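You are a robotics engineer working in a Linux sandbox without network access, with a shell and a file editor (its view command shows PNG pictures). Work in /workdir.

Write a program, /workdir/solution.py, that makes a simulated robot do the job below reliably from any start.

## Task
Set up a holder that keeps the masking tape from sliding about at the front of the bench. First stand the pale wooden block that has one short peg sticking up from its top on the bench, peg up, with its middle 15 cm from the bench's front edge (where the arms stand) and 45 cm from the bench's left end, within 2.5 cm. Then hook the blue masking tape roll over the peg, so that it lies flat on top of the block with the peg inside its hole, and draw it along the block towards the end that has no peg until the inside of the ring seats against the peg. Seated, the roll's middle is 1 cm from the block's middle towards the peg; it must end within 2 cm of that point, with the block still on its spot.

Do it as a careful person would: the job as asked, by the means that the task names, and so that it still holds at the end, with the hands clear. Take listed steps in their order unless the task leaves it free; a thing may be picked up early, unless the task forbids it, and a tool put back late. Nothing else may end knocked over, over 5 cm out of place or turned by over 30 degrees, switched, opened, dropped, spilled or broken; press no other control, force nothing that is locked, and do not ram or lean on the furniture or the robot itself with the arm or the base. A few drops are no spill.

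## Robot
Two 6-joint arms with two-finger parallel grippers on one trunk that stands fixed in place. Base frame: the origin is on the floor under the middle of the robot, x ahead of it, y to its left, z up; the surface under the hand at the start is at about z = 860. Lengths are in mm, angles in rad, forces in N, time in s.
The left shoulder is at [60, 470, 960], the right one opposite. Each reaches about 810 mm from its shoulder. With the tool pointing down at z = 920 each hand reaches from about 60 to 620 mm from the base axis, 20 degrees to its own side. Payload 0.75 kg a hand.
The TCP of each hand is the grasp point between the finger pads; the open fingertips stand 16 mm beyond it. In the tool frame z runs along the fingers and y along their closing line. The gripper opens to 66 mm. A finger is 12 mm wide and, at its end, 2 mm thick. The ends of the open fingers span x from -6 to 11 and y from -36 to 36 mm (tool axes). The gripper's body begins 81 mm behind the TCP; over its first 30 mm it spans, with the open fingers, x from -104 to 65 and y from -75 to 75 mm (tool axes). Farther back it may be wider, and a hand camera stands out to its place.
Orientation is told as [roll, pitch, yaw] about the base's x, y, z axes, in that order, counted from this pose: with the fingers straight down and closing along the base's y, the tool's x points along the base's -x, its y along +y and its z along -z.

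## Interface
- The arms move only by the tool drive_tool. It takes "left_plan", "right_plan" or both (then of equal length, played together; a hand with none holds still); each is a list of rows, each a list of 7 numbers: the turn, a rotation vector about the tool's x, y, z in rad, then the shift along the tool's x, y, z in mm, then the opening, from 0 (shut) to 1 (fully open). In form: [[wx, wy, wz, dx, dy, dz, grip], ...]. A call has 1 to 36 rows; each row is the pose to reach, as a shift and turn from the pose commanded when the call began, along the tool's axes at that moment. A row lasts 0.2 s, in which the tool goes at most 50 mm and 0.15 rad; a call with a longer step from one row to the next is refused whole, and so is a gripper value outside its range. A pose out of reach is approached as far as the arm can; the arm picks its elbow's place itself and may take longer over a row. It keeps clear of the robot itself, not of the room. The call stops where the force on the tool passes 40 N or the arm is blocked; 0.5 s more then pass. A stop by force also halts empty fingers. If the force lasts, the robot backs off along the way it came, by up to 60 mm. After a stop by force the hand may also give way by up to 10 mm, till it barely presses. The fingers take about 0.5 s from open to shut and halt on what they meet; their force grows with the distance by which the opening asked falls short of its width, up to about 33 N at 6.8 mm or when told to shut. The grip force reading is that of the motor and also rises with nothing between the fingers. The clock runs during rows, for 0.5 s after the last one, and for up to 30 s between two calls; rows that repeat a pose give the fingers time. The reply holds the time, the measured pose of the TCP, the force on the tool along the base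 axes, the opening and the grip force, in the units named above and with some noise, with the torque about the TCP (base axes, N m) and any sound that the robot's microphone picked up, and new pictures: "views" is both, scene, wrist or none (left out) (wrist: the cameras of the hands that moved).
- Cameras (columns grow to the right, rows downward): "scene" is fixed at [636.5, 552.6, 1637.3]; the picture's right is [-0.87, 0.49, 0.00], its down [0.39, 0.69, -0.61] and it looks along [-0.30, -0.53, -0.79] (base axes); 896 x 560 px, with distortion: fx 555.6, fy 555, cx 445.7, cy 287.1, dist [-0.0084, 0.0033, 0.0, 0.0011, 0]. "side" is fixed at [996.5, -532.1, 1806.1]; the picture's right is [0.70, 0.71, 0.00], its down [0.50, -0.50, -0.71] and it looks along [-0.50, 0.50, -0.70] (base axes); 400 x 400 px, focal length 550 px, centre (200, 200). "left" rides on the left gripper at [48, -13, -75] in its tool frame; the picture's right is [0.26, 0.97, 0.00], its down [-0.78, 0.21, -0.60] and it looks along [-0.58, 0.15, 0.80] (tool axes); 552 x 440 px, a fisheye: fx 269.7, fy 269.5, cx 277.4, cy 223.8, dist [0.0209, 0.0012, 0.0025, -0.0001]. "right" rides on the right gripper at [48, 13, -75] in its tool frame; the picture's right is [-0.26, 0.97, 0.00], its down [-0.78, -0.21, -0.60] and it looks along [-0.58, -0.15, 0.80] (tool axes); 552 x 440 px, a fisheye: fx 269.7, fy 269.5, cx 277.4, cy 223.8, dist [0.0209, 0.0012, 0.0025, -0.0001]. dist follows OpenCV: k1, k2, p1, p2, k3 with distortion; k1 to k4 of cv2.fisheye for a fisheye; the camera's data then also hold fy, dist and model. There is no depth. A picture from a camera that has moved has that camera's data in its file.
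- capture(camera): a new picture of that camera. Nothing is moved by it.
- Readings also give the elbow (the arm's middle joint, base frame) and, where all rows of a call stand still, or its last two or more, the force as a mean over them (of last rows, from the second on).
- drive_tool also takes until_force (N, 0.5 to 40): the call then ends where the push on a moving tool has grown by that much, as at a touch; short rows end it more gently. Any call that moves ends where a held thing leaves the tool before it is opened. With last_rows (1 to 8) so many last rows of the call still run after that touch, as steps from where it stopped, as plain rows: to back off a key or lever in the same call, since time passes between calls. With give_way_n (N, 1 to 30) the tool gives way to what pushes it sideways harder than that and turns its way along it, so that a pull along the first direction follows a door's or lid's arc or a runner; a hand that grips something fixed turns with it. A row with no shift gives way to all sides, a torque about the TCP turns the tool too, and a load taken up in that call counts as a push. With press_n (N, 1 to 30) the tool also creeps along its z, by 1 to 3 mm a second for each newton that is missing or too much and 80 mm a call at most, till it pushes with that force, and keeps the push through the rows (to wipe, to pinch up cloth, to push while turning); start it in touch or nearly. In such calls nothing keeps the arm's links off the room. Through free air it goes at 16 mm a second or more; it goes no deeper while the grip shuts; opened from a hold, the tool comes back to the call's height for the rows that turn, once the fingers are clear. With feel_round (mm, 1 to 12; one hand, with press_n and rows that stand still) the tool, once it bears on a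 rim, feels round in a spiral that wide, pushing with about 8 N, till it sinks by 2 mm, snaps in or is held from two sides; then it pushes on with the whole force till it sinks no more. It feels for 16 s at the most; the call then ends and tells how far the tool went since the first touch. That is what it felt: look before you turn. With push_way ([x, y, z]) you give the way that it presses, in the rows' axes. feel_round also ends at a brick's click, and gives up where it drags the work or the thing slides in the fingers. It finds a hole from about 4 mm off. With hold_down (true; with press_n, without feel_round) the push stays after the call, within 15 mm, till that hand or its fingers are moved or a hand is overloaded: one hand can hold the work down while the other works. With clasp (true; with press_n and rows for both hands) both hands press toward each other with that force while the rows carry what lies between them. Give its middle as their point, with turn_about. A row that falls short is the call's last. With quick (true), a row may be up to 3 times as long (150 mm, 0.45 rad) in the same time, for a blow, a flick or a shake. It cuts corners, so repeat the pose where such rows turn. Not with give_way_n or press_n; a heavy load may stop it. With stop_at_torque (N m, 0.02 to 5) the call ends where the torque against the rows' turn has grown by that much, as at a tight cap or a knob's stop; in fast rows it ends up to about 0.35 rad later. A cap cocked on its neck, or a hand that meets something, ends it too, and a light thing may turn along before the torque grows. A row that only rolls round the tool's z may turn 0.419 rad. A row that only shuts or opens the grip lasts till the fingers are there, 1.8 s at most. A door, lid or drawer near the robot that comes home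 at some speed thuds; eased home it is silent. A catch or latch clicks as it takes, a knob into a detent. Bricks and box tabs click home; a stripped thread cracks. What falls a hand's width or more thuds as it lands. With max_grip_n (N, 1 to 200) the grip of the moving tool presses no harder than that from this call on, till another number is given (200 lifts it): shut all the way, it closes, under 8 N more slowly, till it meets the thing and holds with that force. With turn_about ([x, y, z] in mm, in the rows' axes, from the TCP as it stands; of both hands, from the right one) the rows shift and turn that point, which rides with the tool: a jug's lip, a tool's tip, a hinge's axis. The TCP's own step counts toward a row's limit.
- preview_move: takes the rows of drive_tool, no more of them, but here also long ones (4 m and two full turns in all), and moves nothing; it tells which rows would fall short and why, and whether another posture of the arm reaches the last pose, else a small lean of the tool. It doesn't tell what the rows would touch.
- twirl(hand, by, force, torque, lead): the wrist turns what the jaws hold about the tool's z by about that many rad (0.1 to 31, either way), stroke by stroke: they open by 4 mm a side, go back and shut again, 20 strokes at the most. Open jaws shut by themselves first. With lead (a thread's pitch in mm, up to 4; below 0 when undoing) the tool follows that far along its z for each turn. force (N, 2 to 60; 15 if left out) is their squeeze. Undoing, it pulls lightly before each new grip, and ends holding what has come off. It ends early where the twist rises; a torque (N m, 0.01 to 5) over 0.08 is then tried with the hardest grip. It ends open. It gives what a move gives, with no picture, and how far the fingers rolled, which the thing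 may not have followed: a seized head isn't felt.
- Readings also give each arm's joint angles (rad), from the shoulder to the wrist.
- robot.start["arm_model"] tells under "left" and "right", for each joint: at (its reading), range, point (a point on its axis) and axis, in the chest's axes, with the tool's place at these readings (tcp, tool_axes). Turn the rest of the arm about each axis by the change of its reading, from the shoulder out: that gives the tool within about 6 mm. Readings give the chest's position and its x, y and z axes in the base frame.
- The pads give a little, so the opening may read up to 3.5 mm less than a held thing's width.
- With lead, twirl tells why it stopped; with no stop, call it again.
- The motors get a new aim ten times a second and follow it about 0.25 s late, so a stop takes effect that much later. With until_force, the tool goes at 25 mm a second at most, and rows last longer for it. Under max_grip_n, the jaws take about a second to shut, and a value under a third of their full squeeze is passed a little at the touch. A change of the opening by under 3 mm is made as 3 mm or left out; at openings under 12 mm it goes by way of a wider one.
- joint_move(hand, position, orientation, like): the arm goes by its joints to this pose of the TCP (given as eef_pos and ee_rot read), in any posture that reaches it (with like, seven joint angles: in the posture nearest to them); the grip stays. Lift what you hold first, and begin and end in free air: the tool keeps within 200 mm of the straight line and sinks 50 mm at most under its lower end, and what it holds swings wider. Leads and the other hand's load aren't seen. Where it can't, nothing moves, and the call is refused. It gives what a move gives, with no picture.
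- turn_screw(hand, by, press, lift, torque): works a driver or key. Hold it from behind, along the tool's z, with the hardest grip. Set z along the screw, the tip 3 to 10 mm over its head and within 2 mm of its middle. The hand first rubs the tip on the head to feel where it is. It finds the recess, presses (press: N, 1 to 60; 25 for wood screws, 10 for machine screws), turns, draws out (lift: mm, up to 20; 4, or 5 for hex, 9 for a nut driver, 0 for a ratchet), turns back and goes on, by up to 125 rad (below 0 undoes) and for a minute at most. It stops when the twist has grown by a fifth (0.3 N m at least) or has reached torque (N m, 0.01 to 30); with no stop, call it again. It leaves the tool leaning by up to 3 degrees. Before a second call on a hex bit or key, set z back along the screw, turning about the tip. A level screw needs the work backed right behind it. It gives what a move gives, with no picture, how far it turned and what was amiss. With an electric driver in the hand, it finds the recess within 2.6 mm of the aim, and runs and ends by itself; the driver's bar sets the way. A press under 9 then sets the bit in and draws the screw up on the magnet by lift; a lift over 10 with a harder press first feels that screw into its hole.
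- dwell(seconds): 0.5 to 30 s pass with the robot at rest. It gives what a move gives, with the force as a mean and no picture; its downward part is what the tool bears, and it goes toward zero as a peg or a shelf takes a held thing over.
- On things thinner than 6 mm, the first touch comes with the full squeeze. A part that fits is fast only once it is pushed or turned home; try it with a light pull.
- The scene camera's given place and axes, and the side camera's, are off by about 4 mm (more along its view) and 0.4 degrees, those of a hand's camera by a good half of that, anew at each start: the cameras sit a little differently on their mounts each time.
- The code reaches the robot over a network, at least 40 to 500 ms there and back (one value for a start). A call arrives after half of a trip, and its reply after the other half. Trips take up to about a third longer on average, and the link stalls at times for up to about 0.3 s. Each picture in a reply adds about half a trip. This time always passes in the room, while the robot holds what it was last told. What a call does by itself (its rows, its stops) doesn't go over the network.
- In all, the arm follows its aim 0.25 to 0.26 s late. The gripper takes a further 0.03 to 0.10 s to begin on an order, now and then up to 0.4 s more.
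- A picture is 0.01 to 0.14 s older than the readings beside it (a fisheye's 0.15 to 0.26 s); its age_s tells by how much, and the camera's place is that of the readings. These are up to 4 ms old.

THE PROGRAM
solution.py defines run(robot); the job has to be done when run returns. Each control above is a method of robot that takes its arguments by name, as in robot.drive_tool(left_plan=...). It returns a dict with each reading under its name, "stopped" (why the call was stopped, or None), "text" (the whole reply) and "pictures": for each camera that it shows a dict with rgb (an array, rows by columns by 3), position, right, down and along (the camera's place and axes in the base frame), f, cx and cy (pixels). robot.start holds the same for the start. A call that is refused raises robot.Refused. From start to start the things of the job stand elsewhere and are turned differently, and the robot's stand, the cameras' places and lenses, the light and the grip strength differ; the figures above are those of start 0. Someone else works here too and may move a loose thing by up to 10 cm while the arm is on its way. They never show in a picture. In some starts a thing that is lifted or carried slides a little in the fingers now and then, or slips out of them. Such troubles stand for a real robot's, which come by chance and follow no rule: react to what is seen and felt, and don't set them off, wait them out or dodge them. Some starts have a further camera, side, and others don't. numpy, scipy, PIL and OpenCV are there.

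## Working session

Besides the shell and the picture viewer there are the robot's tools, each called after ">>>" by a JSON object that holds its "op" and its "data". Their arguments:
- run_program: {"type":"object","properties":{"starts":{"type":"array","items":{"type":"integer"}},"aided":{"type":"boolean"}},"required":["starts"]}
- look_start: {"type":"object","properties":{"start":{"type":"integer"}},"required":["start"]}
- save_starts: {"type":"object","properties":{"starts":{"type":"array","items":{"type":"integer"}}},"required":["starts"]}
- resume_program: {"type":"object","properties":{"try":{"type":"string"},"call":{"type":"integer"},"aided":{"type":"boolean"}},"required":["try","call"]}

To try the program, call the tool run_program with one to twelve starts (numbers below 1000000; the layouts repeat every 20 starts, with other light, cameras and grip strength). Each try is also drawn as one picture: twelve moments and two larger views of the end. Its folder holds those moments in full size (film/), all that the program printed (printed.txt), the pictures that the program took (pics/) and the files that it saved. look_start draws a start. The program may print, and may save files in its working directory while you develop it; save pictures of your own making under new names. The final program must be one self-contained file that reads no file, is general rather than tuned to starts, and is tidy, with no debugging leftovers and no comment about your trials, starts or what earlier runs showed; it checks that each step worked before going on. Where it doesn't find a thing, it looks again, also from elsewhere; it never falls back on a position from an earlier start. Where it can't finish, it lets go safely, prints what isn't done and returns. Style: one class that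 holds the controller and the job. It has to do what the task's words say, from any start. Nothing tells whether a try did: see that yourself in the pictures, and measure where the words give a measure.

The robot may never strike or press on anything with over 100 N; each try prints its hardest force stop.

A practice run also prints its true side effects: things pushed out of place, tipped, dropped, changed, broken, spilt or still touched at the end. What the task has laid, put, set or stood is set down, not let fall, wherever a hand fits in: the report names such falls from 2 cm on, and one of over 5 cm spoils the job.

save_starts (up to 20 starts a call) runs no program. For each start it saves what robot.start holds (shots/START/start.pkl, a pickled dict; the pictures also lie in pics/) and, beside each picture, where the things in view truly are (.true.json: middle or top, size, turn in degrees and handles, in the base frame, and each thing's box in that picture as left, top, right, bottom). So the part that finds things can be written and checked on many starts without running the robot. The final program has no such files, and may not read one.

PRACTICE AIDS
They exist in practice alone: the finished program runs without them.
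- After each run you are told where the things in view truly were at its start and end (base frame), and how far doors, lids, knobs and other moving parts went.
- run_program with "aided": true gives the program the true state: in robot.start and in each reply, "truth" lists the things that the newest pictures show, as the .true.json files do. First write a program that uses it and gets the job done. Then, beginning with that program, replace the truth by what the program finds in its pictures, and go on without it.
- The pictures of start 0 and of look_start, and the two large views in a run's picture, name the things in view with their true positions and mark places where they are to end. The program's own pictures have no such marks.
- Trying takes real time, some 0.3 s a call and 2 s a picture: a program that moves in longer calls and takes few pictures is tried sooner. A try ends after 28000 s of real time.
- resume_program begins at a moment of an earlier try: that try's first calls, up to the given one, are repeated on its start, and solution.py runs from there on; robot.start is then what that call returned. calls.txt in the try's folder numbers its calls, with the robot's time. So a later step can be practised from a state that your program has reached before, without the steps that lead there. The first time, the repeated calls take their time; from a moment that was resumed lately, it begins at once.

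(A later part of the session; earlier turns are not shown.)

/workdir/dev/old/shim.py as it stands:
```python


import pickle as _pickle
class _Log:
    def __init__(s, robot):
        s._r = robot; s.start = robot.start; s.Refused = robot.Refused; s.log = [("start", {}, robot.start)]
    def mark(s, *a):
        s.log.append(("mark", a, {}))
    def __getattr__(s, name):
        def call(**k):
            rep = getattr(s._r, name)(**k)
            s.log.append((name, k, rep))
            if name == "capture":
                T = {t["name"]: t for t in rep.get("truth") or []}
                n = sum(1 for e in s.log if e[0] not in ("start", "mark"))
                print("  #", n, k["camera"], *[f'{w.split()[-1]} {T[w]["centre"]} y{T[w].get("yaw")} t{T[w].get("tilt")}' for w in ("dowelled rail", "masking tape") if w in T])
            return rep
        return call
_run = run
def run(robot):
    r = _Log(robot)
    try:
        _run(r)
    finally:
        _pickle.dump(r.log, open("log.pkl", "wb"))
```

```bash
cd /workdir; wc dev/vision.py dev/job.py; cat dev/vision.py
```

```text
  459  2893 21189 dev/vision.py
  460  2679 22852 dev/job.py
  919  5572 44041 total
"""Stands the pegged block on its spot and seats the masking tape roll against the peg.

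Lengths are in mm and angles in rad. The pose of a thing is the array
[x, y, z, yaw, lean about x, lean about y] of the middle of its underside; a block's yaw points
from its middle to its peg.
"""
import cv2
import numpy as np
from scipy.spatial.transform import Rotation

# The things and the job.
BENCH_Z = 860.0
BLOCK_LENGTH, BLOCK_WIDTH, BLOCK_HEIGHT = 160.0, 50.0, 40.0
PEG_OFFSET, PEG_RADIUS, PEG_HEIGHT = 40.0, 6.0, 18.0
ROLL_RADIUS, CORE_RADIUS, HOLE_RADIUS, ROLL_HEIGHT = 56.0, 41.0, 38.0, 25.0
SEAT = PEG_OFFSET + PEG_RADIUS - HOLE_RADIUS
FROM_FRONT, FROM_LEFT = 150.0, 450.0

# The robot.
UP = np.array([0.0, 0.0, 1.0])
FINGERS_DOWN = np.diag([-1.0, 1.0, -1.0])
FULL_GAP = 66.0
FINGERTIP, BODY_CORNER = np.array([2.5, 0.0, 10.0]), np.array([-104.0, 0.0, -81.0])  # tool's frame
SIDES = {"left": 1.0, "right": -1.0}
PARK_YAW = 0.8
TILTS = np.radians([15, 20, 25, 30, 35])

# How the things are handled: the block by its middle, the roll by its wall.
WIDTHS = {"block": BLOCK_WIDTH, "roll": ROLL_RADIUS - HOLE_RADIUS}
OPENINGS = {"block": FULL_GAP, "roll": 46.0}
HOVER, CARRY_HEIGHT, OVER_PEG = 58.0, 35.0, PEG_HEIGHT + 25.0

# How far a fit may stray from its guess in height and in lean, and how far off a good guess is.
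LEVEL, NEARLY_LEVEL, TILTED, ANYHOW = (0.01, 1e-4), (12.0, 0.07), (15.0, 0.25), (200.0, 0.25)
NEARBY = 25.0


# Geometry

def turn(rotvec):
    return Rotation.from_rotvec(rotvec).as_matrix()


def heading(yaw):
    return np.array([np.cos(yaw), np.sin(yaw), 0.0])


def wrap(angle):
    return (angle + np.pi) % (2 * np.pi) - np.pi


def flat(vector):
    return float(np.hypot(vector[0], vector[1]))


def level_pose(foot, yaw=0.0):
    return np.array([*foot[:3], yaw, 0.0, 0.0])


def lean_of(pose):
    return turn([pose[4], pose[5], 0.0])


def axes_of(pose):
    return lean_of(pose) @ turn(UP * pose[3])


def pose_from(foot, axes):
    lean = np.cross(UP, axes[:, 2])
    lean /= np.sinc(np.arctan2(np.linalg.norm(lean), axes[2, 2]) / np.pi)
    ahead = turn(-lean) @ axes[:, 0]
    return np.array([*foot, np.arctan2(ahead[1], ahead[0]), lean[0], lean[1]])


def outward(pose, points):
    """Points given in a thing's own frame, in the base frame."""
    return pose[:3] + np.asarray(points) @ axes_of(pose).T


def inward(pose, points):
    """Points given in the base frame, in a thing's own frame."""
    return (points - pose[:3]) @ axes_of(pose)


def tool_axes(yaw, tilt=0.0):
    """Fingers down, tipped by tilt towards the side that the hand's camera sits on."""
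    return turn(UP * yaw) @ turn([0.0, tilt, 0.0]) @ FINGERS_DOWN


def clearance(block, point, half_length=BLOCK_LENGTH / 2, half_width=BLOCK_WIDTH / 2):
    """Level distance of a point from a rectangle about the block's middle."""
    return flat(np.maximum(np.abs(inward(block, point[:3])[:2]) - [half_length, half_width], 0))


def room_to_handle(block, roll):
    """The gap that the roll leaves to the block and to open fingers astride it."""
    return min(clearance(block, roll), clearance(block, roll, 20, FULL_GAP / 2 + 10)) - ROLL_RADIUS


def lies_flat(pose):
    return flat(pose[4:]) < 0.15


def on_bench(pose):
    return lies_flat(pose) and pose[2] < BENCH_Z + BLOCK_HEIGHT / 2


def raised(pose, height):
    return pose + [0, 0, height, 0, 0, 0]


def on_block(block, along, across=0.0, swing=0.0):
    """A roll's pose at the block's top; its grip point is swing off the end that has no peg."""
    return level_pose(outward(block, [along, across, BLOCK_HEIGHT]), block[3] - np.pi / 2 + swing)


def landing(block):
    """Where the roll is laid down, with room all round the peg."""
    return on_block(block, PEG_OFFSET - 10, 0.0, -0.35)


def lookout(block):
    """Where the roll is held so that the hand's camera sees the whole block beside it."""
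    return raised(on_block(block, PEG_OFFSET + 52, -80.0, -0.35), OVER_PEG)


def block_grip(twist, tilt, inset=0.0, lean=0.0):
    """The tool's position and axes in the block's frame; inset brings it towards the wrist's end."""
    return heading(twist) * inset + UP * 30, turn([lean, 0.0, 0.0]) @ tool_axes(twist, tilt)


def roll_grip(tilt):
    """The tool's position and axes in the roll's frame."""
    axes = tool_axes(0.0, tilt)
    return np.array([-(axes @ FINGERTIP)[0], -(ROLL_RADIUS + HOLE_RADIUS) / 2, 23.0]), axes


def grip_pose(pose, grip):
    return outward(pose, grip[0]), axes_of(pose) @ grip[1]


def grip_is_clear(block, roll, grip):
    """Whether the fingers astride the roll's wall, and the gripper's body, stay off the block."""
    position, axes = grip_pose(roll, grip)
    fingers = position + np.outer(np.linspace(-26, 26, 5), axes[:, 1])
    if roll[2] > BENCH_Z + BLOCK_HEIGHT - 1:
        return min(flat(inward(block, point) - [PEG_OFFSET, 0, 0]) for point in fingers) > 30
    body = position + axes @ BODY_CORNER
    return (min(clearance(block, point) for point in fingers) > 18
            and (body[2] > BENCH_Z + BLOCK_HEIGHT + PEG_HEIGHT + 8 or clearance(block, body) > 40))


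def play_at_peg(block, roll):
    """The gap between the peg and the inside of the ring."""
    return HOLE_RADIUS - PEG_RADIUS - flat(inward(block, roll[:3]) - [PEG_OFFSET, 0, 0])


def way_to_seat(block, roll):
    """How far the roll has yet to go towards the end that has no peg."""
    return inward(block, roll[:3])[0] - SEAT


def is_hooked(block, roll):
    """Whether the roll lies round the peg, and near enough to the block's axis to be drawn home."""
    along, across, _ = inward(block, roll[:3])
    return play_at_peg(block, roll) > -4 and along < PEG_OFFSET + 8 and abs(across) < 15


# Pictures

def project(view, points):
    """Pixel positions of base-frame points; those behind the lens land outside the picture."""
    axes = np.array([view["right"], view["down"], view["along"]])
    x, y, z = np.moveaxis((points - view["position"]) @ axes.T, -1, 0)
    k = view.get("dist")
    if view.get("model") == "fisheye":
        side = np.hypot(x, y) + 1e-9
        angle = np.arctan2(side, z)
        bent = angle * np.polyval([k[3], k[2], k[1], k[0], 1.0], angle ** 2)
        x, y = x * bent / side, y * bent / side
    else:
        depth = np.maximum(z, 1e-3)
        x, y = np.clip(x / depth, -2, 2), np.clip(y / depth, -2, 2)
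        if k is not None:
            r2 = x * x + y * y
            gain = np.polyval([k[4], k[1], k[0], 1.0], r2)
            x, y = (x * gain + 2 * k[2] * x * y + k[3] * (r2 + 2 * x * x),
                    y * gain + 2 * k[3] * x * y + k[2] * (r2 + 2 * y * y))
    return np.stack([view["f"] * x + view["cx"], view.get("fy", view["f"]) * y + view["cy"]], -1)


def sample(image, pixels):
    pixels = pixels.astype(np.float32)
    return cv2.remap(image, pixels[..., 0], pixels[..., 1], cv2.INTER_LINEAR)


def level_grid(centre, half, step):
    """Points of a level square about centre; rows run along x, columns along y."""
    span = np.arange(-round(half / step), round(half / step) + 1) * step
    x, y = np.meshgrid(span, span, indexing="ij")
    return centre + np.stack([x, y, np.zeros_like(x)], -1)


def turned_view(view, pivot, rotation):
    """The view with its camera turned about pivot."""
    return dict(view, position=pivot + rotation @ (view["position"] - pivot),
                **{axis: rotation @ view[axis] for axis in ("right", "down", "along")})


def study(picture):
    """The picture with colour maps added, all relative to the bench's own colour."""
    rgb = cv2.GaussianBlur(picture["rgb"].astype(np.float32), (0, 0), 0.7) + 4
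    spots = sample(rgb, project(picture, level_grid(np.array([500.0, 0.0, BENCH_Z]), 400, 8)))
    spots = spots.reshape(-1, 3)
    spots = spots[spots[:, 0] > 0] if (spots[:, 0] > 0).sum() > 50 else rgb.reshape(-1, 3)
    bright = spots[spots[:, 0] >= 0.7 * np.percentile(spots[:, 0], 90)]
    rgb /= np.median(bright, axis=0)
    red, green, blue = np.moveaxis(rgb, -1, 0)
    dark = rgb.max(-1) < 0.33
    warmth = np.clip(np.log(red / blue), -0.15, 0.6) * ~dark
    # This mix of the colours hides the grain and tells the block's wood from the bench's.
    pinkness = np.clip(np.log(red / green) - 0.6 * np.log(green / blue), -0.04, 0.04) * ~dark
    return dict(picture, dark=dark, clear=np.ones_like(red), orange=warmth, blue=blue - red,
                pale=green + 0.8 * np.minimum(warmth, 0.15) - 6.0 * pinkness, hue=-8.0 * pinkness,
                tape=np.clip((np.log(blue / green) - 0.28) / 0.12, 0, 1) * ~dark,
                wood=np.clip(red - 1.5 * np.maximum(blue - red, 0), 0, 1.1))


def cover(view, hulls, margin):
    """Mask of the picture that the convex hulls of these point sets cover, grown by margin."""
    mask = np.zeros(view["dark"].shape, np.uint8)
    for points in hulls:
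        cv2.fillConvexPoly(mask, cv2.convexHull(project(view, points).round().astype(np.int32)), 1)
    return cv2.dilate(mask, np.ones((2 * margin + 1,) * 2, np.uint8)) > 0


def without_roll(view, roll):
    """The view with whatever lies behind the roll's wall marked as hidden."""
    circle = np.array([heading(angle) for angle in np.linspace(0, 2 * np.pi, 48)])
    outer, inner = ([outward(roll, radius * circle + UP * height) for height in (0, ROLL_HEIGHT)]
                    for radius in (ROLL_RADIUS + 1, HOLE_RADIUS - 1))
    hole = cover(view, inner[:1], 0) & cover(view, inner[1:], 0)
    return dict(view, clear=view["clear"] * (hole | ~cover(view, [np.vstack(outer)], 1)))


def without_fingers(view, tcp, axes, gap):
    """A hand's view with its own fingers and the dark corners of the lens marked as hidden."""
    fingers = []
    for side in (-1, 1):
        tip = np.array([[x, side * (gap / 2 + y), 16] for x in (-6, 11) for y in (0, 3)])
        root = np.array([[x, side * (gap / 2 + y), -75] for x in (-30, 25) for y in (-5, 45)])
        fingers.append(tcp + np.linspace(tip, root, 8).reshape(-1, 3) @ axes.T)
    rows, columns = np.indices(view["dark"].shape)
    corners = np.hypot(columns - view["cx"], rows - view["cy"]) > 1.08 * view["f"]
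    hidden = cover(view, fingers, 14) & (view["dark"] | (view["wood"] < 0.33) & (view["blue"] < 0.2))
    return dict(view, clear=1 - cv2.dilate(np.float32(hidden | corners), np.ones((5, 5), np.uint8)))


def disc(outer, inner, step):
    radius = np.linalg.norm(level_grid(np.zeros(3), outer, step), axis=-1)
    kernel = ((radius <= outer) & (radius >= inner)).astype(np.float32)
    return kernel / kernel.sum()


def search_block(view, guess, radius):
    """The likeliest (foot, yaw) for a pale top with an orange peg, moved or swung up to radius."""
    step = 2.5
    grid = level_grid(guess[:3] + UP * BLOCK_HEIGHT, radius + 100, step)
    pixels, peg_pixels = project(view, grid), project(view, grid + UP * PEG_HEIGHT / 2)
    clear = sample(view["clear"], pixels)
    orange = sample(view["orange"] * view["clear"], peg_pixels)
    peg = (cv2.filter2D(orange, -1, disc(5, 0, step))
           - 2 * np.maximum(cv2.filter2D(orange, -1, disc(22, 13, step)) - 0.02, 0))
    peg = cv2.dilate(np.clip(peg / 0.25, 0, 1), np.ones((3, 3), np.uint8))
    layers = np.dstack([sample(view["pale"], pixels) * clear, clear, peg]).astype(np.float32)
    size = len(grid)
    middle = (size - 1) / 2
    too_far = np.hypot(*(np.indices((size, size)) - middle)) * step > radius

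    def shifted(image, along, across):
        return np.roll(image, (-round(along / step), -round(across / step)), (0, 1))

    def contrast(turned, window, offset):
        """How much paler the strip on the near side of each point is than that on its far side."""
        strip = cv2.blur(turned[..., :2], window)
        mean = strip[..., 0] / (strip[..., 1] + 1e-3)
        before, after = -np.array(offset), np.array(offset)
        seen = np.minimum(shifted(strip[..., 1], *before), shifted(strip[..., 1], *after))
        return np.clip((shifted(mean, *before) - shifted(mean, *after)) / 0.15, -1, 1) * seen

    best = (-np.inf, None, None)
    swing = min(radius / (BLOCK_LENGTH / 2), np.pi)
    for yaw in guess[3] + np.arange(-swing, swing, 0.05):
        warp = cv2.getRotationMatrix2D((middle, middle), -np.degrees(yaw), 1.0)
        turned = cv2.warpAffine(layers, warp, (size, size))
        sides, ends = contrast(turned, (3, 19), (0, 5)), contrast(turned, (17, 5), (7.5, 0))
        score = 5 * shifted(turned[..., 2], PEG_OFFSET, 0)
        for sign in (-1, 1):
            score += sign * sum(shifted(sides, along, sign * BLOCK_WIDTH / 2) for along in (-50, 0, 50))
            score += sign * 1.5 * shifted(ends, sign * BLOCK_LENGTH / 2, 0)
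        score[too_far] = -np.inf
        row, column = np.unravel_index(np.argmax(score), score.shape)
        if score[row, column] > best[0]:
            offset = turn(UP * yaw) @ [(row - middle) * step, (column - middle) * step, 0]
            best = (score[row, column], guess[:3] + offset, yaw)
    return best[1:]


def search_roll(view, guess, radius):
    """The likeliest (foot, yaw) within radius of the guess for a blue ring that lies level."""
    step = 2.0
    grid = level_grid(guess[:3] + UP * ROLL_HEIGHT, radius + 80, step)
    tape = sample(view["tape"] * view["clear"], project(view, grid))
    score = (cv2.filter2D(tape, -1, disc(ROLL_RADIUS, CORE_RADIUS, step))
             - cv2.filter2D(tape, -1, disc(CORE_RADIUS - 3, 0, step)))
    score[np.linalg.norm((grid - guess[:3])[..., :2], axis=-1) > radius] = -1
    return grid[np.unravel_index(np.argmax(score), score.shape)] - UP * ROLL_HEIGHT, guess[3]


def straight_edge(start, end, normal, colours, count):
    """Edge samples: (points, tangents, normals, colour maps of which one falls along the normals)."""
    points = np.linspace(start, end, count)
    along = (points[-1] - points[0]) / np.linalg.norm(points[-1] - points[0])
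    return points, np.tile(along, (count, 1)), np.tile(normal, (count, 1)), colours


def round_edge(foot, radius, height, eye, colours, count, sign=1):
    """The silhouette of an upright cylinder as seen from eye; sign -1 for a hole's rim."""
    normals = np.array([heading(angle) for angle in np.arange(count) * 2 * np.pi / count])
    facing = normals @ (eye - foot) > radius
    points = foot + radius * normals + np.outer(~facing, UP) * height
    return points, np.cross(UP, normals), sign * normals, colours


def block_edges(eye):
    a, b, h = BLOCK_LENGTH / 2, BLOCK_WIDTH / 2, BLOCK_HEIGHT
    edges = [round_edge(np.array([PEG_OFFSET, 0, h]), PEG_RADIUS, PEG_HEIGHT, eye, ["orange"], 14)]
    wood = ["pale", "hue"]  # the hue still shows an edge that lies in the hand's shadow
    for s in (-1, 1):
        edges.append(straight_edge([5 - a, s * b, h], [a - 5, s * b, h], [0, s, 0], wood, 26))
        edges.append(straight_edge([s * a, 4 - b, h], [s * a, b - 4, h], [s, 0, 0], wood, 12))
    return edges


def roll_edges(eye):
    return [round_edge(np.zeros(3), ROLL_RADIUS, ROLL_HEIGHT, eye, ["blue"], 72),
            round_edge(UP * ROLL_HEIGHT, CORE_RADIUS, 0, eye, ["blue"], 60, -1)]


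def trace_edges(view, edges, pose, reach):
    """For each edge sample: where the picture shows it, its normal there, its strength, in view?"""
    found, normals, strengths, visible = [], [], [], []
    for points, along, across, colours in edges:
        at = project(view, outward(pose, points))
        tangent = project(view, outward(pose, points + along)) - at
        scale = np.linalg.norm(tangent, axis=1, keepdims=True) + 1e-6
        tangent /= scale
        normal = tangent[:, ::-1] * [1, -1]
        beyond = project(view, outward(pose, points + across)) - at
        normal *= np.sign(np.sum(normal * beyond, 1))[:, None]
        span = np.clip(reach * scale, 2.0, 30.0)
        blur = np.clip(span / 4, 0.9, 4.0)
        offsets = np.linspace(-1, 1, 41) * span
        slope, seen = 0.0, 1.0
        for slide in (-2, -1, 0, 1, 2):
            for gap in (-1.5, -0.6, 0.6, 1.5):
                pixels = ((at + tangent * slide * np.maximum(0.6 * scale, 1))[:, None]
                          + normal[:, None] * (offsets + gap * blur)[..., None])
                slope = slope - np.sign(gap) / 10 * np.array([sample(view[c], pixels) for c in colours])
                seen = np.minimum(seen, sample(view["clear"], pixels))
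        slope = np.minimum(slope.max(0), 1.0) * (seen > 0.5)
        peak = np.argmax(slope * (1 - 0.3 * np.linspace(-1, 1, 41) ** 2), axis=1)
        rows = np.arange(len(at))
        near_peak = np.abs(offsets - offsets[rows, peak][:, None]) <= blur
        mass = (np.maximum(slope - 0.7 * slope[rows, peak][:, None], 0) + 1e-9) * near_peak
        found.append(at + normal * (np.sum(mass * offsets, 1) / mass.sum(1))[:, None])
        normals.append(normal)
        visible.append(seen[:, 20] > 0.5)
        strengths.append(np.clip(slope[rows, peak] / 0.1, 0, 1) * visible[-1])
    return [np.concatenate(part) for part in (found, normals, strengths, visible)]


def fit_shape(view, edges_of, guess, slack, reaches):
    """Fit a shape's pose to the picture; slack says how far each number may stray from the guess.

    Also returns the share of the outline that is in view, and the share of that which matches.
    """
    pose, prior = guess.copy(), 1 / np.square(slack)
    nudges = np.diag([0.05, 0.05, 0.05, 5e-4, 5e-4, 5e-4])
    for reach in reaches:
        edges = edges_of(inward(pose, view["position"]))
        points = np.vstack([edge[0] for edge in edges])
        found, normals, strengths, visible = trace_edges(view, edges, pose, reach)

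        def misses(trial):
            return np.sum((project(view, outward(trial, points)) - found) * normals, 1)

        for softness in reach * np.array([1, 0.6, 0.4, 0.4]):
            miss = misses(pose)
            slopes = np.stack([(misses(pose + n) - miss) / n.sum() for n in nudges], 1)
            trust = strengths / (1 + (miss / softness) ** 2) / (2 * softness) ** 2
            pose = pose - np.linalg.solve(slopes.T @ (slopes * trust[:, None]) + np.diag(prior),
                                          slopes.T @ (trust * miss) + prior * (pose - guess))
    matched = strengths * (np.abs(misses(pose)) < 1.3)
    return pose, visible.mean(), matched.sum() / max(visible.sum(), 1)


def find(view, thing, guess, radius, freedom, least_match=0.75, sinks=(0,)):
    """The pose of the block or the roll within radius of the guess, or None if it isn't seen.

    A near guess is also tried as it stands, lowered by each of the sinks.
    """
    search, edges_of = (search_block, block_edges) if thing == "block" else (search_roll, roll_edges)
    foot, yaw = search(turned_view(view, guess[:3], lean_of(guess).T), guess, radius)
    start = np.array([*(guess[:3] + lean_of(guess) @ (foot - guess[:3])), yaw, *guess[4:]])
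    slack = [25, 25, freedom[0], 0.2, freedom[1], freedom[1]]
    narrow, wide = (4, 3, 2, 2), (9, 6, 4, 2.5, 2)
    fits = [fit_shape(view, edges_of, start, slack, narrow if freedom is LEVEL else wide)]
    for sink in sinks:
        if radius <= NEARBY and max(fit[2] for fit in fits) < 0.85:
            fits.append(fit_shape(view, edges_of, raised(guess, -sink), slack, narrow))
    pose, visible, matched = max(fits, key=lambda fit: fit[2])
    return pose if visible > 0.2 and matched > least_match else None


def find_bench_edge(view, middle, half_length, depth, facing, leeway):
    """A level pose on the edge within depth of middle that faces about this way, or None."""
    step = 2.0
    along, across = np.meshgrid(np.arange(-half_length, half_length, step),
                                np.arange(-depth, depth, step), indexing="ij")
    best = (0.0, [], None)
    for yaw in facing + np.arange(-leeway, leeway + 0.001, 0.01):
        grid = outward(level_pose([*middle, BENCH_Z], yaw), np.stack([across, along, 0 * along], -1))
        pixels = project(view, grid)
        seen = cv2.erode(sample(view["clear"], pixels), np.ones((1, 11), np.uint8)) > 0.9
        wood = cv2.blur(sample(view["wood"], pixels), (3, 1))
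        inside, outside = np.roll(wood, 2, 1), np.roll(wood, -2, 1)
        votes = np.clip((inside - outside) / (inside + 0.3), 0, 0.6) * (inside > 0.4) * seen
        votes[:, :6] = votes[:, -6:] = 0
        score = votes.sum(0) / (seen.sum(0) + 10)
        column = np.argmax(score)
        if score[column] > best[0]:
            best = (score[column], grid[votes[:, column] > 0.25, column], yaw)
    score, points, yaw = best
    if score < 0.3 or len(points) * step < 50:
        return None
    guess = level_pose(points.mean(0), yaw)
    edge = (inward(guess, points), *np.tile([[[0, 1, 0]], [[1, 0, 0]]], (len(points), 1)), ["wood"])
    slack = [10, 10, LEVEL[0], leeway / 5 + LEVEL[1], LEVEL[1], LEVEL[1]]
    return fit_shape(view, lambda eye: [edge], guess, slack, (4, 3, 2))[0]


def aligned_on_roll(view, roll, freedom):
    """The view, shifted and turned so that it shows the roll at this pose; None without the roll."""
    seen = find(view, "roll", roll, 120, freedom)
    if seen is None:
        return None
    view = turned_view(view, seen[:3], lean_of(roll) @ lean_of(seen).T)
    return dict(view, position=view["position"] + roll[:3] - seen[:3])
```

```bash
cd /workdir; cat dev/job.py
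```

```text
class TapeHolder:
    """Works one hand at a time. A step that goes wrong raises RuntimeError and is begun afresh."""

    def __init__(self, robot):
        self.robot = robot
        self.reading = dict(robot.start)
        self.fixed_cameras = [name for name in ("scene", "side") if name in robot.start["pictures"]]
        self.hand = "left"
        self.opening = FULL_GAP
        self.aim = {hand: self.read_axes(hand) for hand in SIDES}  # as last commanded
        self.skew = dict.fromkeys(SIDES, np.eye(3))  # how the hand's readings are turned
        self.load = None  # the held thing's name, and its foot and axes in the tool's frame
        self.origin = None  # where the held thing was picked up
        self.spot = self.block = None
        self.to_do = "the block is not on its spot, and the roll is not hooked on"

    # Readings

    def read_axes(self, hand):
        return Rotation.from_euler("xyz", self.reading[hand + "_ee_rot"]).as_matrix() @ FINGERS_DOWN

    @property
    def tcp(self):
        return np.array(self.reading[self.hand + "_eef_pos"])

    @property
    def axes(self):
        return self.skew[self.hand].T @ self.read_axes(self.hand)

    @property
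    def gap(self):
        return self.reading[self.hand + "_finger_gap"]

    @property
    def load_pose(self):
        _, foot, axes = self.load
        return pose_from(self.tcp + self.axes @ foot, self.axes @ axes)

    def note_load(self, thing, pose):
        self.load = thing, self.axes.T @ (pose[:3] - self.tcp), self.axes.T @ axes_of(pose)

    def hold_for(self, pose):
        """The tool's position and axes that put the held thing at this pose."""
        _, foot, axes = self.load
        axes = axes_of(pose) @ axes.T
        return pose[:3] - axes @ foot, axes

    def strain(self, hand, position, axes):
        """The share of the arm's reach or of its wrist's roll that a pose takes, whichever is more."""
        model = self.robot.start["arm_model"][hand]
        shoulder, elbow, wrist = np.array(model["point"])[[1, 3, 5]]
        reach = np.linalg.norm(elbow - shoulder) + np.linalg.norm(wrist - elbow)
        arm = (position - axes[:, 2] * np.linalg.norm(model["tcp"] - wrist)
               - self.reading["chest position"] - shoulder)
        yaw = np.arctan2(-axes[0, 1], axes[1, 1])
        roll = wrap(yaw - np.arctan2(arm[1], arm[0]))
        return max(np.linalg.norm(arm) / (0.97 * reach), abs(roll) / 2.85)

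    def easiest(self, choices, poses, ease=0.93, limit=0.99):
        """The first (hand, grip) that is at ease in all poses, else the least strained; may be None."""
        strains = [max(self.strain(hand, *grip_pose(pose, grip)) for pose in poses) for hand, grip in choices]
        usable = [pair for pair in zip(strains, choices) if pair[0] < limit]
        return min(usable, key=lambda pair: max(pair[0], ease))[1] if usable else None

    # Moving

    def shift(self, offset, axes=None, step=30.0, rest=0):
        """Move the commanded pose on by offset, and turn it by as much as the tool is off axes."""
        aim = self.aim[self.hand]
        spin = np.zeros(3) if axes is None else Rotation.from_matrix(self.axes.T @ axes).as_rotvec()
        count = min(int(max(np.linalg.norm(offset) / step, np.linalg.norm(spin) / 0.12)) + 1, 36 - rest)
        shares = [*np.arange(1, count + 1) / count, *[1.0] * rest]
        rows = [[*(spin * s).tolist(), *(offset @ aim * s).tolist(), self.opening / FULL_GAP] for s in shares]
        reply = self.robot.drive_tool(**{self.hand + "_plan": rows})
        self.reading.update(reply)
        fell_short = reply["stopped"] or "out of reach" in reply["text"]
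        self.aim[self.hand] = self.read_axes(self.hand) if fell_short else aim @ turn(spin)
        if self.load is not None and self.gap < WIDTHS[self.load[0]] / 2:
            thing, self.load = self.load[0], None
            raise RuntimeError(f"the {thing} slipped out of the fingers")

    def move(self, position, axes, within=2.0, step=30.0):
        """Go to a pose. The soft joints stop short of it, so what is left is commanded again."""
        for _ in range(8):
            distance = np.linalg.norm(position - self.tcp)
            if distance < within and Rotation.from_matrix(self.axes.T @ axes).magnitude() < 0.01 * within:
                return
            self.shift(position - self.tcp, axes, step)
            # At a long reach the joints' friction alone can stop a call; then the hand still gains way.
            if self.reading["stopped"] and np.linalg.norm(position - self.tcp) > distance - 2:
                break
        if np.linalg.norm(position - self.tcp) > within + 6:
            raise RuntimeError(f"the {self.hand} hand did not get to {np.round(position)}")

    def open_to(self, opening):
        self.opening = opening
        self.shift(np.zeros(3), rest=2)

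    def rise_to(self, z):
        if self.tcp[2] < z:
            self.move(np.array([*self.tcp[:2], z]), self.axes, 5.0, 15.0)

    def lower(self, position, axes):
        """Go straight down in shrinking steps, to position or till something is in the way."""
        stalled = 0.0
        while (height := self.tcp[2] - position[2]) > 1.0 and stalled < 26:
            drop = min(max(0.5 * height, min(height, 6.0)), 20.0)
            self.shift(position + UP * (height - drop) - self.tcp, axes, 10.0)
            sunk = position[2] + height - self.tcp[2]
            stalled = stalled + drop - sunk if sunk < 0.5 * drop else 0.0

    def park(self):
        """Take the empty hand back along its fingers and to its side, out of the cameras' way."""
        side, fingers, rise = SIDES[self.hand], self.axes[:, 2], BENCH_Z + 120 - self.tcp[2]
        if rise > 0:
            self.move(self.tcp + fingers * rise / fingers[2], self.axes, 8.0, 15.0)
        self.opening = FULL_GAP
        self.move(np.array([270.0, side * 400, BENCH_Z + 220]), tool_axes(-side * PARK_YAW), 20.0, 45.0)

    # Looking

    def view(self, camera):
        if camera in SIDES:
            self.reading.update(self.robot.dwell(seconds=0.5))  # the picture lags the readings
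        view = study(self.robot.capture(camera=camera)["pictures"][camera])
        if camera not in SIDES:
            return view
        view = without_fingers(view, self.tcp, self.read_axes(camera), self.gap)
        return turned_view(view, self.tcp, self.skew[camera].T)

    def true_up(self, pose, yaw):
        """Correct the hand's readings by a thing that lies flat at this yaw; returns its pose then."""
        error = axes_of(pose) @ turn(-UP * yaw)
        self.skew[self.hand] = self.skew[self.hand] @ error
        return level_pose(self.tcp + error.T @ (pose[:3] - self.tcp), yaw)

    def see_load(self):
        """See how the held thing sits in the fingers now; returns the view."""
        view, thing = self.view(self.hand), self.load[0]
        pose = find(view, thing, self.load_pose, NEARBY, TILTED, 0.62, sinks=(0, 8, 16, 24))
        if pose is not None:
            self.note_load(thing, pose)
        elif thing == "roll":
            raise RuntimeError("the roll is not where it should be in the fingers")
        return view

    def see_holder(self, block, roll, grip):
        """Poses of the block and of the roll on it, seen from above; None if they are not there."""
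        self.opening = FULL_GAP
        position, axes = grip_pose(roll, grip)
        for offset in ([-45, -15, 80], [-70, 10, 120], [-20, 0, 60]):
            self.move(position + offset, axes, 6.0)
            view = self.view(self.hand)
            seen = find(view, "roll", roll, 50, NEARLY_LEVEL)
            if seen is None:
                continue
            view = turned_view(view, self.tcp, lean_of(seen).T)
            seen = self.true_up(seen, seen[3])
            guess = level_pose([*(block + seen - roll)[:2], seen[2] - BLOCK_HEIGHT], block[3])
            under = find(without_roll(view, seen), "block", guess, NEARBY, LEVEL, 0.6)
            if under is not None:
                return under, level_pose(seen, under[3] - np.pi / 2)
        return None

    def settle(self, pose, eye):
        """A fixed camera tells distance roughly: move a flat roll along the sight to what bears it."""
        sight = pose[:3] - eye
        low, high = (level_pose(pose[:3] + sight * (z - pose[2]) / sight[2])
                     for z in (BENCH_Z, BENCH_Z + BLOCK_HEIGHT))
        over_block = self.block is not None and clearance(self.block, high, 60, 20) == 0
        return high if pose[2] > BENCH_Z + (4 if over_block else 20) else low

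    def locate(self, thing, roll=None):
        """Look for a thing past the roll, with the fixed cameras and then the hands'; may be None."""
        def seen_by(camera, near, radius, freedom):
            view = self.view(camera)
            view = view if roll is None else without_roll(view, roll)
            freedom = ANYHOW if thing == "roll" else freedom
            return view, find(view, thing, level_pose([*near, BENCH_Z]), radius, freedom)

        for camera in self.fixed_cameras:
            view, pose = seen_by(camera, (420, 50), 450, LEVEL)
            if pose is not None:
                return self.settle(pose, view["position"]) if thing == "roll" and lies_flat(pose) else pose
        for hand in sorted(SIDES, reverse=thing == "block"):
            self.hand = hand
            for x, y in ((320, 330), (320, 110), (420, 150), (450, 330)):
                self.move(np.array([x, SIDES[hand] * y, BENCH_Z + 220]), tool_axes(0), 15.0)
                _, pose = seen_by(hand, self.tcp[:2] + [60, 0], 220, NEARLY_LEVEL)
                if pose is not None:
                    pose = self.true_up(pose, pose[3]) if lies_flat(pose) else pose
                    break
            self.park()
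            if pose is not None:
                return pose
        return None

    def locate_roll(self):
        roll = self.locate("roll")
        if roll is None:
            raise RuntimeError("the roll is nowhere to be seen")
        return roll

    def views_about(self, roll):
        """Views aligned on the roll, each with the most that its yaw may be off: fixed ones first."""
        for camera in self.fixed_cameras:
            yield aligned_on_roll(self.view(camera), roll, LEVEL), 0.0
        self.hand = "left"
        for offset in ([-40, 130, 200], [-110, 60, 220], [-40, 220, 220]):
            self.move(roll[:3] + offset, tool_axes(-0.25, 0.1), 15.0)
            yield aligned_on_roll(self.view("left"), roll, NEARLY_LEVEL), 0.16

    def find_spot(self, roll):
        """The block's pose at its spot: along the front edge, with the peg to the right."""
        front, spans = None, []
        for count, (view, leeway) in enumerate(self.views_about(roll), 1):
            if view is not None and front is None:
                front = find_bench_edge(view, (300, 50), 300, 200, np.pi, 0.16)
            if view is not None and front is not None:
                end = find_bench_edge(view, (front[0] + 200, 500), 190, 300, front[3] - np.pi / 2, leeway)
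                spans += [] if end is None else [-inward(end, roll[:3])[0]]
            if count >= len(self.fixed_cameras) and spans and (np.ptp(spans) < 15 or len(spans) > 2):
                self.park()
                along = inward(front, roll[:3])[1] + FROM_LEFT - np.median(spans)
                return level_pose(outward(front, [-FROM_FRONT, along, 0]), wrap(front[3] + np.pi / 2))
        raise RuntimeError("the bench's front edge or left end is nowhere to be seen")

    # Handling

    def straddle(self, thing, pose, grip, standoff=40.0, above=0.0):
        """Bring the open fingers down astride a thing; returns its pose as the hand sees it."""
        self.opening = OPENINGS[thing]
        level = lies_flat(pose)
        for back in (standoff, 0, 0, 0):
            position, axes = grip_pose(pose, grip)
            self.move(position + UP * HOVER - back * axes[:, 2], axes, 8.0 if back else 3.0)
            seen = find(self.view(self.hand), thing, pose, 130, NEARLY_LEVEL if level else TILTED, 0.55)
            if seen is None:
                raise RuntimeError(f"the {self.hand} hand does not see the {thing}")
            seen = self.true_up(seen, pose[3]) if level else seen
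            pose, drift = seen, flat(seen - pose)
            if drift > (45 if back else 15):
                raise RuntimeError(f"the {thing} has been moved")
            if drift < 4 and not back:
                break
        position, axes = grip_pose(raised(pose, above), grip)
        self.lower(position, axes)
        if self.tcp[2] > position[2] + 5:
            raise RuntimeError(f"something keeps the fingers from the {thing}")
        return pose

    def take(self, thing, surveyed, grip):
        """Grip a thing; returns how far from the surveyed pose the hand's readings put it."""
        pose = self.straddle(thing, surveyed, grip)
        self.open_to(0.0)
        if not -5 < self.gap - WIDTHS[thing] < 4:
            raise RuntimeError(f"the fingers missed the {thing}")
        self.origin = pose
        self.note_load(thing, pose)
        self.see_load()
        return level_pose(pose - surveyed)

    def take_roll(self, roll, stops):
        """Grip the roll's wall with the hand clear of the block, and in reach of the stops too."""
        for yaw in np.radians([-150, -120, -180, -90, -60, -30]):
            pose = np.array([*roll[:3], yaw, *roll[4:]])
            choices = [("left", grip) for grip in map(roll_grip, TILTS) if grip_is_clear(self.block, pose, grip)]
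            choice = self.easiest(choices, [raised(pose, BLOCK_HEIGHT + OVER_PEG), *stops])
            if choice is not None:
                self.hand, grip = choice
                return self.take("roll", pose, grip)
        raise RuntimeError("the roll is out of reach")

    def carry(self, pose):
        """Lift the held thing to the height of this pose, and then bring it there."""
        self.rise_to(self.tcp[2] + pose[2] - self.load_pose[2])
        self.see_load()
        self.move(*self.hold_for(pose), 5.0, 20.0)

    def set_down(self, pose):
        """Lower the held thing to this pose and on, till it sinks no more."""
        position, axes = self.hold_for(pose)
        self.lower(position + UP * 4, axes)
        stalled = 0.0
        while stalled < 7 and self.tcp[2] > position[2] - 20:
            before = self.tcp[2]
            self.shift(-3 * UP)
            sunk = before - self.tcp[2]
            stalled = stalled + 3 - sunk if sunk < 1.5 else 0.0
        self.shift(UP * stalled)

    def place(self, pose, height):
        """Carry the held thing at this height over the pose, set it down there and let go."""
        self.carry(raised(pose, height))
        self.see_load()
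        self.set_down(pose)
        self.see_load()
        if abs(self.load_pose[2] - pose[2]) > 12 or not lies_flat(self.load_pose):
            raise RuntimeError(f"the {self.load[0]} has not come down flat")
        self.let_go()

    def let_go(self):
        opening = FULL_GAP if self.load is None else OPENINGS[self.load[0]]
        self.load = None
        self.open_to(opening)
        self.park()

    def recover(self):
        """Put a held thing back, or else down where it is, and clear the hand away."""
        for put_back in (True, False, False):
            try:
                if self.load is not None:
                    if put_back:
                        height = CARRY_HEIGHT if self.load[0] == "block" else BLOCK_HEIGHT + OVER_PEG
                        self.rise_to(self.tcp[2] + 25)
                        self.carry(raised(self.origin, height))
                    self.set_down(self.origin if put_back else
                                  level_pose([*self.load_pose[:2], BENCH_Z], self.load_pose[3]))
                return self.let_go()
            except (RuntimeError, self.robot.Refused) as trouble:
                print(f"While clearing the hand away: {trouble}.")

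    # The job

    def plan_block_move(self, roll, abreast):
        """(hand, grip, stop) with the stop as far as can be from abreast to the spot; may be None."""
        choices = [(hand, block_grip(twist, tilt)) for tilt in TILTS
                   for hand, twist in (("right", 0.0), ("left", np.pi), ("right", np.pi), ("left", 0.0))]
        way = self.spot - abreast
        way[3] = np.clip(wrap(way[3]), -0.8, 0.8)
        for share in np.linspace(1, 0.2, 33):
            path = np.linspace(self.block, abreast + share * way, 6)
            room = [room_to_handle(pose, roll) for pose in path]
            # The longer the way, the less exactly the block comes down.
            if min(room) > 2 and room[-1] > 5 + 0.06 * flat(path[-1] - path[0]):
                choice = self.easiest(choices, [raised(path[0], HOVER), *raised(path, CARRY_HEIGHT)])
                if choice is not None:
                    return *choice, path[-1]
        return None

    def move_block(self, roll):
        """Bring the block to its spot, or nearer to it, or else clear the way for that."""
        abreast = level_pose(outward(self.spot, inward(self.spot, self.block[:3]) * [1, 0, 0]), self.block[3])
        plan = self.plan_block_move(roll, abreast) if room_to_handle(self.spot, roll) > 0 else None
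        ways = np.vstack([np.linspace(self.block, stop, 6) for stop in (abreast, self.spot)])
        if plan is not None:
            self.hand, grip, stop = plan
            self.place(stop + self.take("block", self.block, grip), CARRY_HEIGHT)
        elif min(room_to_handle(pose, roll) for pose in ways) < 15:
            self.move_roll_aside(roll)
        else:
            self.slide_block(abreast)

    def slide_block(self, stop):
        """Grip the nearer end of a block that lies too far off to be lifted, and slide it to stop."""
        choices = [(hand, block_grip(twist, TILTS[-1], 60.0, lean))
                   for lean in (0.0, -0.12, 0.12, -0.24, 0.24) for hand in SIDES for twist in (0.0, np.pi)]
        self.hand, grip = self.easiest(choices, [raised(self.block, HOVER)], 0.97, np.inf)
        seen = self.straddle("block", self.block, grip)
        self.open_to(0.0)
        upright = block_grip(np.arctan2(grip[0][1], grip[0][0]), TILTS[-1], 60.0)
        self.move(*grip_pose(stop + seen - self.block, upright), 8.0, 10.0)
        self.let_go()

    def move_roll_aside(self, roll):
        left = np.clip(inward(self.spot, self.block[:3])[0], -150, 0) - 210
        aside = level_pose(outward(self.spot, [left, -30, 0]), np.radians(-150))
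        height = BLOCK_HEIGHT + OVER_PEG
        self.place(aside + self.take_roll(roll, [raised(aside, height)]), height)

    def hook_roll(self, roll):
        """Lay the roll on the block, round the peg."""
        block = self.block + self.take_roll(roll, [lookout(self.block), raised(landing(self.block), OVER_PEG)])
        self.carry(lookout(block))
        view = self.see_load()
        block = find(without_roll(view, self.load_pose), "block", block, 30, NEARLY_LEVEL, 0.6)
        if block is None:
            raise RuntimeError("the block is not where it was")
        self.place(landing(self.true_up(block, self.block[3])), OVER_PEG)

    def draw_roll(self, block, roll, grip):
        """With one finger in its hole, draw the loose roll along the block till it meets the peg."""
        seen = self.straddle("roll", roll, grip, standoff=0.0, above=5.0)
        axes = self.axes
        tip = axes @ FINGERTIP * [1, 1, 0]
        for count in range(14):
            seen = find(self.view(self.hand), "roll", seen, NEARBY, NEARLY_LEVEL)
            if seen is None:
                raise RuntimeError("the roll does not follow the finger")
            if count == 0:
                block = level_pose(block + seen - roll, block[3])
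            way = way_to_seat(block, seen)
            if way < -1:
                break
            along = inward(block, self.tcp + tip)[0] - min(way + 2, 10)
            self.shift(outward(block, [along, 0, BLOCK_HEIGHT + 28]) - self.tcp - tip, axes, 3.0)
        self.move(self.tcp + heading(block[3]) * 8, axes, 3.0)
        self.rise_to(self.tcp[2] + HOVER)
        return block, level_pose(seen, roll[3])

    def seat_roll(self, roll):
        """Seat a roll that lies on the block; returns the poses of both, or None if it is off the peg."""
        holder = self.block, level_pose(roll, self.block[3] - np.pi / 2)
        choices = [("left", grip) for grip in map(roll_grip, TILTS)]
        self.hand, grip = self.easiest(choices, [raised(holder[1], HOVER)], limit=np.inf)
        for _ in range(4):
            holder = self.see_holder(*holder, grip)
            hooked = holder is not None and is_hooked(*holder)
            if not hooked or play_at_peg(*holder) < 2 and way_to_seat(*holder) < 5:
                self.park()
                return holder if hooked else None
            holder = self.draw_roll(*holder, grip)
        raise RuntimeError("the roll does not stay against the peg")

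    def advance(self, tolerance):
        """Look at the bench and do the next step; True once the job is done."""
        for hand in SIDES:
            self.hand = hand
            self.park()
        roll = self.locate_roll()
        if self.spot is None:
            self.block = self.spot = self.find_spot(roll)
        if lies_flat(roll) and not on_bench(roll):
            self.to_do = "the roll is not seated against the peg with the block on its spot"
            holder = self.seat_roll(roll)
            roll = self.locate_roll()
            if holder is not None and not on_bench(roll) and flat(roll + holder[0] - holder[1] - self.spot) < 17:
                return True
            self.move_roll_aside(roll)
            return False
        self.to_do = "the block is not on its spot, and the roll is not hooked on"
        block = self.locate("block", roll)
        self.block = self.block if block is None else block
        if not on_bench(roll):
            self.move_roll_aside(roll)
        elif block is None:
            raise RuntimeError("the block is nowhere to be seen")
        elif flat(block - self.spot) > tolerance or abs(wrap(block[3] - self.spot[3])) > 0.2:
            self.move_block(roll)
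        else:
            self.to_do = "the roll is not hooked on"
            self.hook_roll(roll)
        return False

    def run(self):
        for attempt in range(16):
            try:
                if self.advance(tolerance=min(9 + attempt, 12)):
                    print("Done: the block is on its spot and the roll is seated against the peg.")
                    return
            except (RuntimeError, self.robot.Refused) as trouble:
                print(f"Looking again, as {trouble}.")
                self.recover()
        print(f"Not done: {self.to_do}.")


def run(robot):
    TapeHolder(robot).run()
```

```bash
cd /workdir; ls; ls runs | tail -8; cat dev/shim.py | head -80; ls runs/014*11* 2>/dev/null | head
```

```text
dev
pics
runs
shots
solution.py
start0
013_start3
013_start4
014_start10
014_start11
014_start13
014_start14
014_start18
014_start7


# ---- development logging, not part of the final program ----
import pickle as _pickle, builtins as _b
_LOG = []
def _n(): return sum(1 for e in _LOG if e[0] not in ("start", "mark", "note"))
_F = open("notes.txt", "w")
def _say(*a):
    _b.print(*a, file=_F, flush=True); _LOG.append(("note", a, {}))
    line = " ".join(map(str, a))
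    if any(w in line for w in ("SHORT", "STOPPED", "> slide", "> move_roll", "< holder")): _b.print(line[:130])
def print(*a):
    _b.print("#", _n(), *a); _b.print("#", _n(), *a, file=_F, flush=True)
class _Log:
    def __init__(s, robot):
        s._r = robot; s.start = robot.start; s.Refused = robot.Refused; _LOG.append(("start", {}, robot.start))
    def __getattr__(s, name):
        def call(**k):
            rep = getattr(s._r, name)(**k)
            _LOG.append((name, k, rep))
            if "out of reach" in rep.get("text", ""): _say("  #", _n(), "SHORT", [l for l in rep["text"].split("\n") if "out of reach" in l][0][-90:])
            if rep.get("stopped"): _say("  #", _n(), "STOPPED", rep["stopped"])
            if name == "capture":
                T = {t["name"]: t for t in rep.get("truth") or []}
                _say("  #", _n(), k["camera"], *[f'{w.split()[-1]} {[round(c) for c in T[w]["centre"]]} y{T[w].get("yaw")} t{T[w].get("tilt")}' for w in ("dowelled rail", "masking tape") if w in T], *([f'PEG {T["dowel peg"]["now"]}'] if T.get("dowel peg", {}).get("now", 0) > 0.3 else []))
            return rep
        return call
_fit = fit_shape
def fit_shape(view, edges_of, guess, slack, reaches):
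    out = _fit(view, edges_of, guess, slack, reaches)
    name = {block_edges: "block", roll_edges: "roll"}.get(edges_of, "edge")
    _LOG.append(("mark", (name, out, guess, slack, {k: v for k, v in view.items() if k in ("position", "right", "down", "along")}), {}))
    _say(f"      {name} vis {out[1]:.2f} match {out[2]:.2f}", np.round(out[0][:3], 1), np.round(np.degrees(out[0][3:]), 1))
    return out
def _trace(name):
    f = getattr(TapeHolder, name)
    def g(self, *a, **k):
        _say(f"> {name} #{_n()} {self.hand}", *[np.round(x, 2) if isinstance(x, (np.ndarray, float)) else x for x in a if not isinstance(x, (dict, tuple))])
        out = f(self, *a, **k)
        if name in ("find_spot", "set_down", "take", "lower"): _say(f"< {name} #{_n()}", out if out is None else np.round(out, 2), "tcp", self.tcp, "gap", self.gap)
        if name == "see_holder" and out: _say(f"< holder play {play_at_peg(*out):.1f} way {way_to_seat(*out):.1f}")
        return out
    setattr(TapeHolder, name, g)
np.set_printoptions(suppress=True, linewidth=200)
for _m in ("find_spot", "take", "carry", "set_down", "move_block", "move_roll_aside", "hook_roll", "draw_roll", "seat_roll", "see_holder", "recover", "slide_block"): _trace(_m)
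_run = run
def run(robot):
    try:
        _run(_Log(robot))
    finally:
        _b.print("calls", _n(), "time", [e[2].get("time_s") for e in _LOG if e[2].get("time_s")][-1])
        _pickle.dump(_LOG, open("log.pkl", "wb"))
calls.txt
film
film.png
log.pkl
notes.txt
pics
printed.txt
solution.py
```

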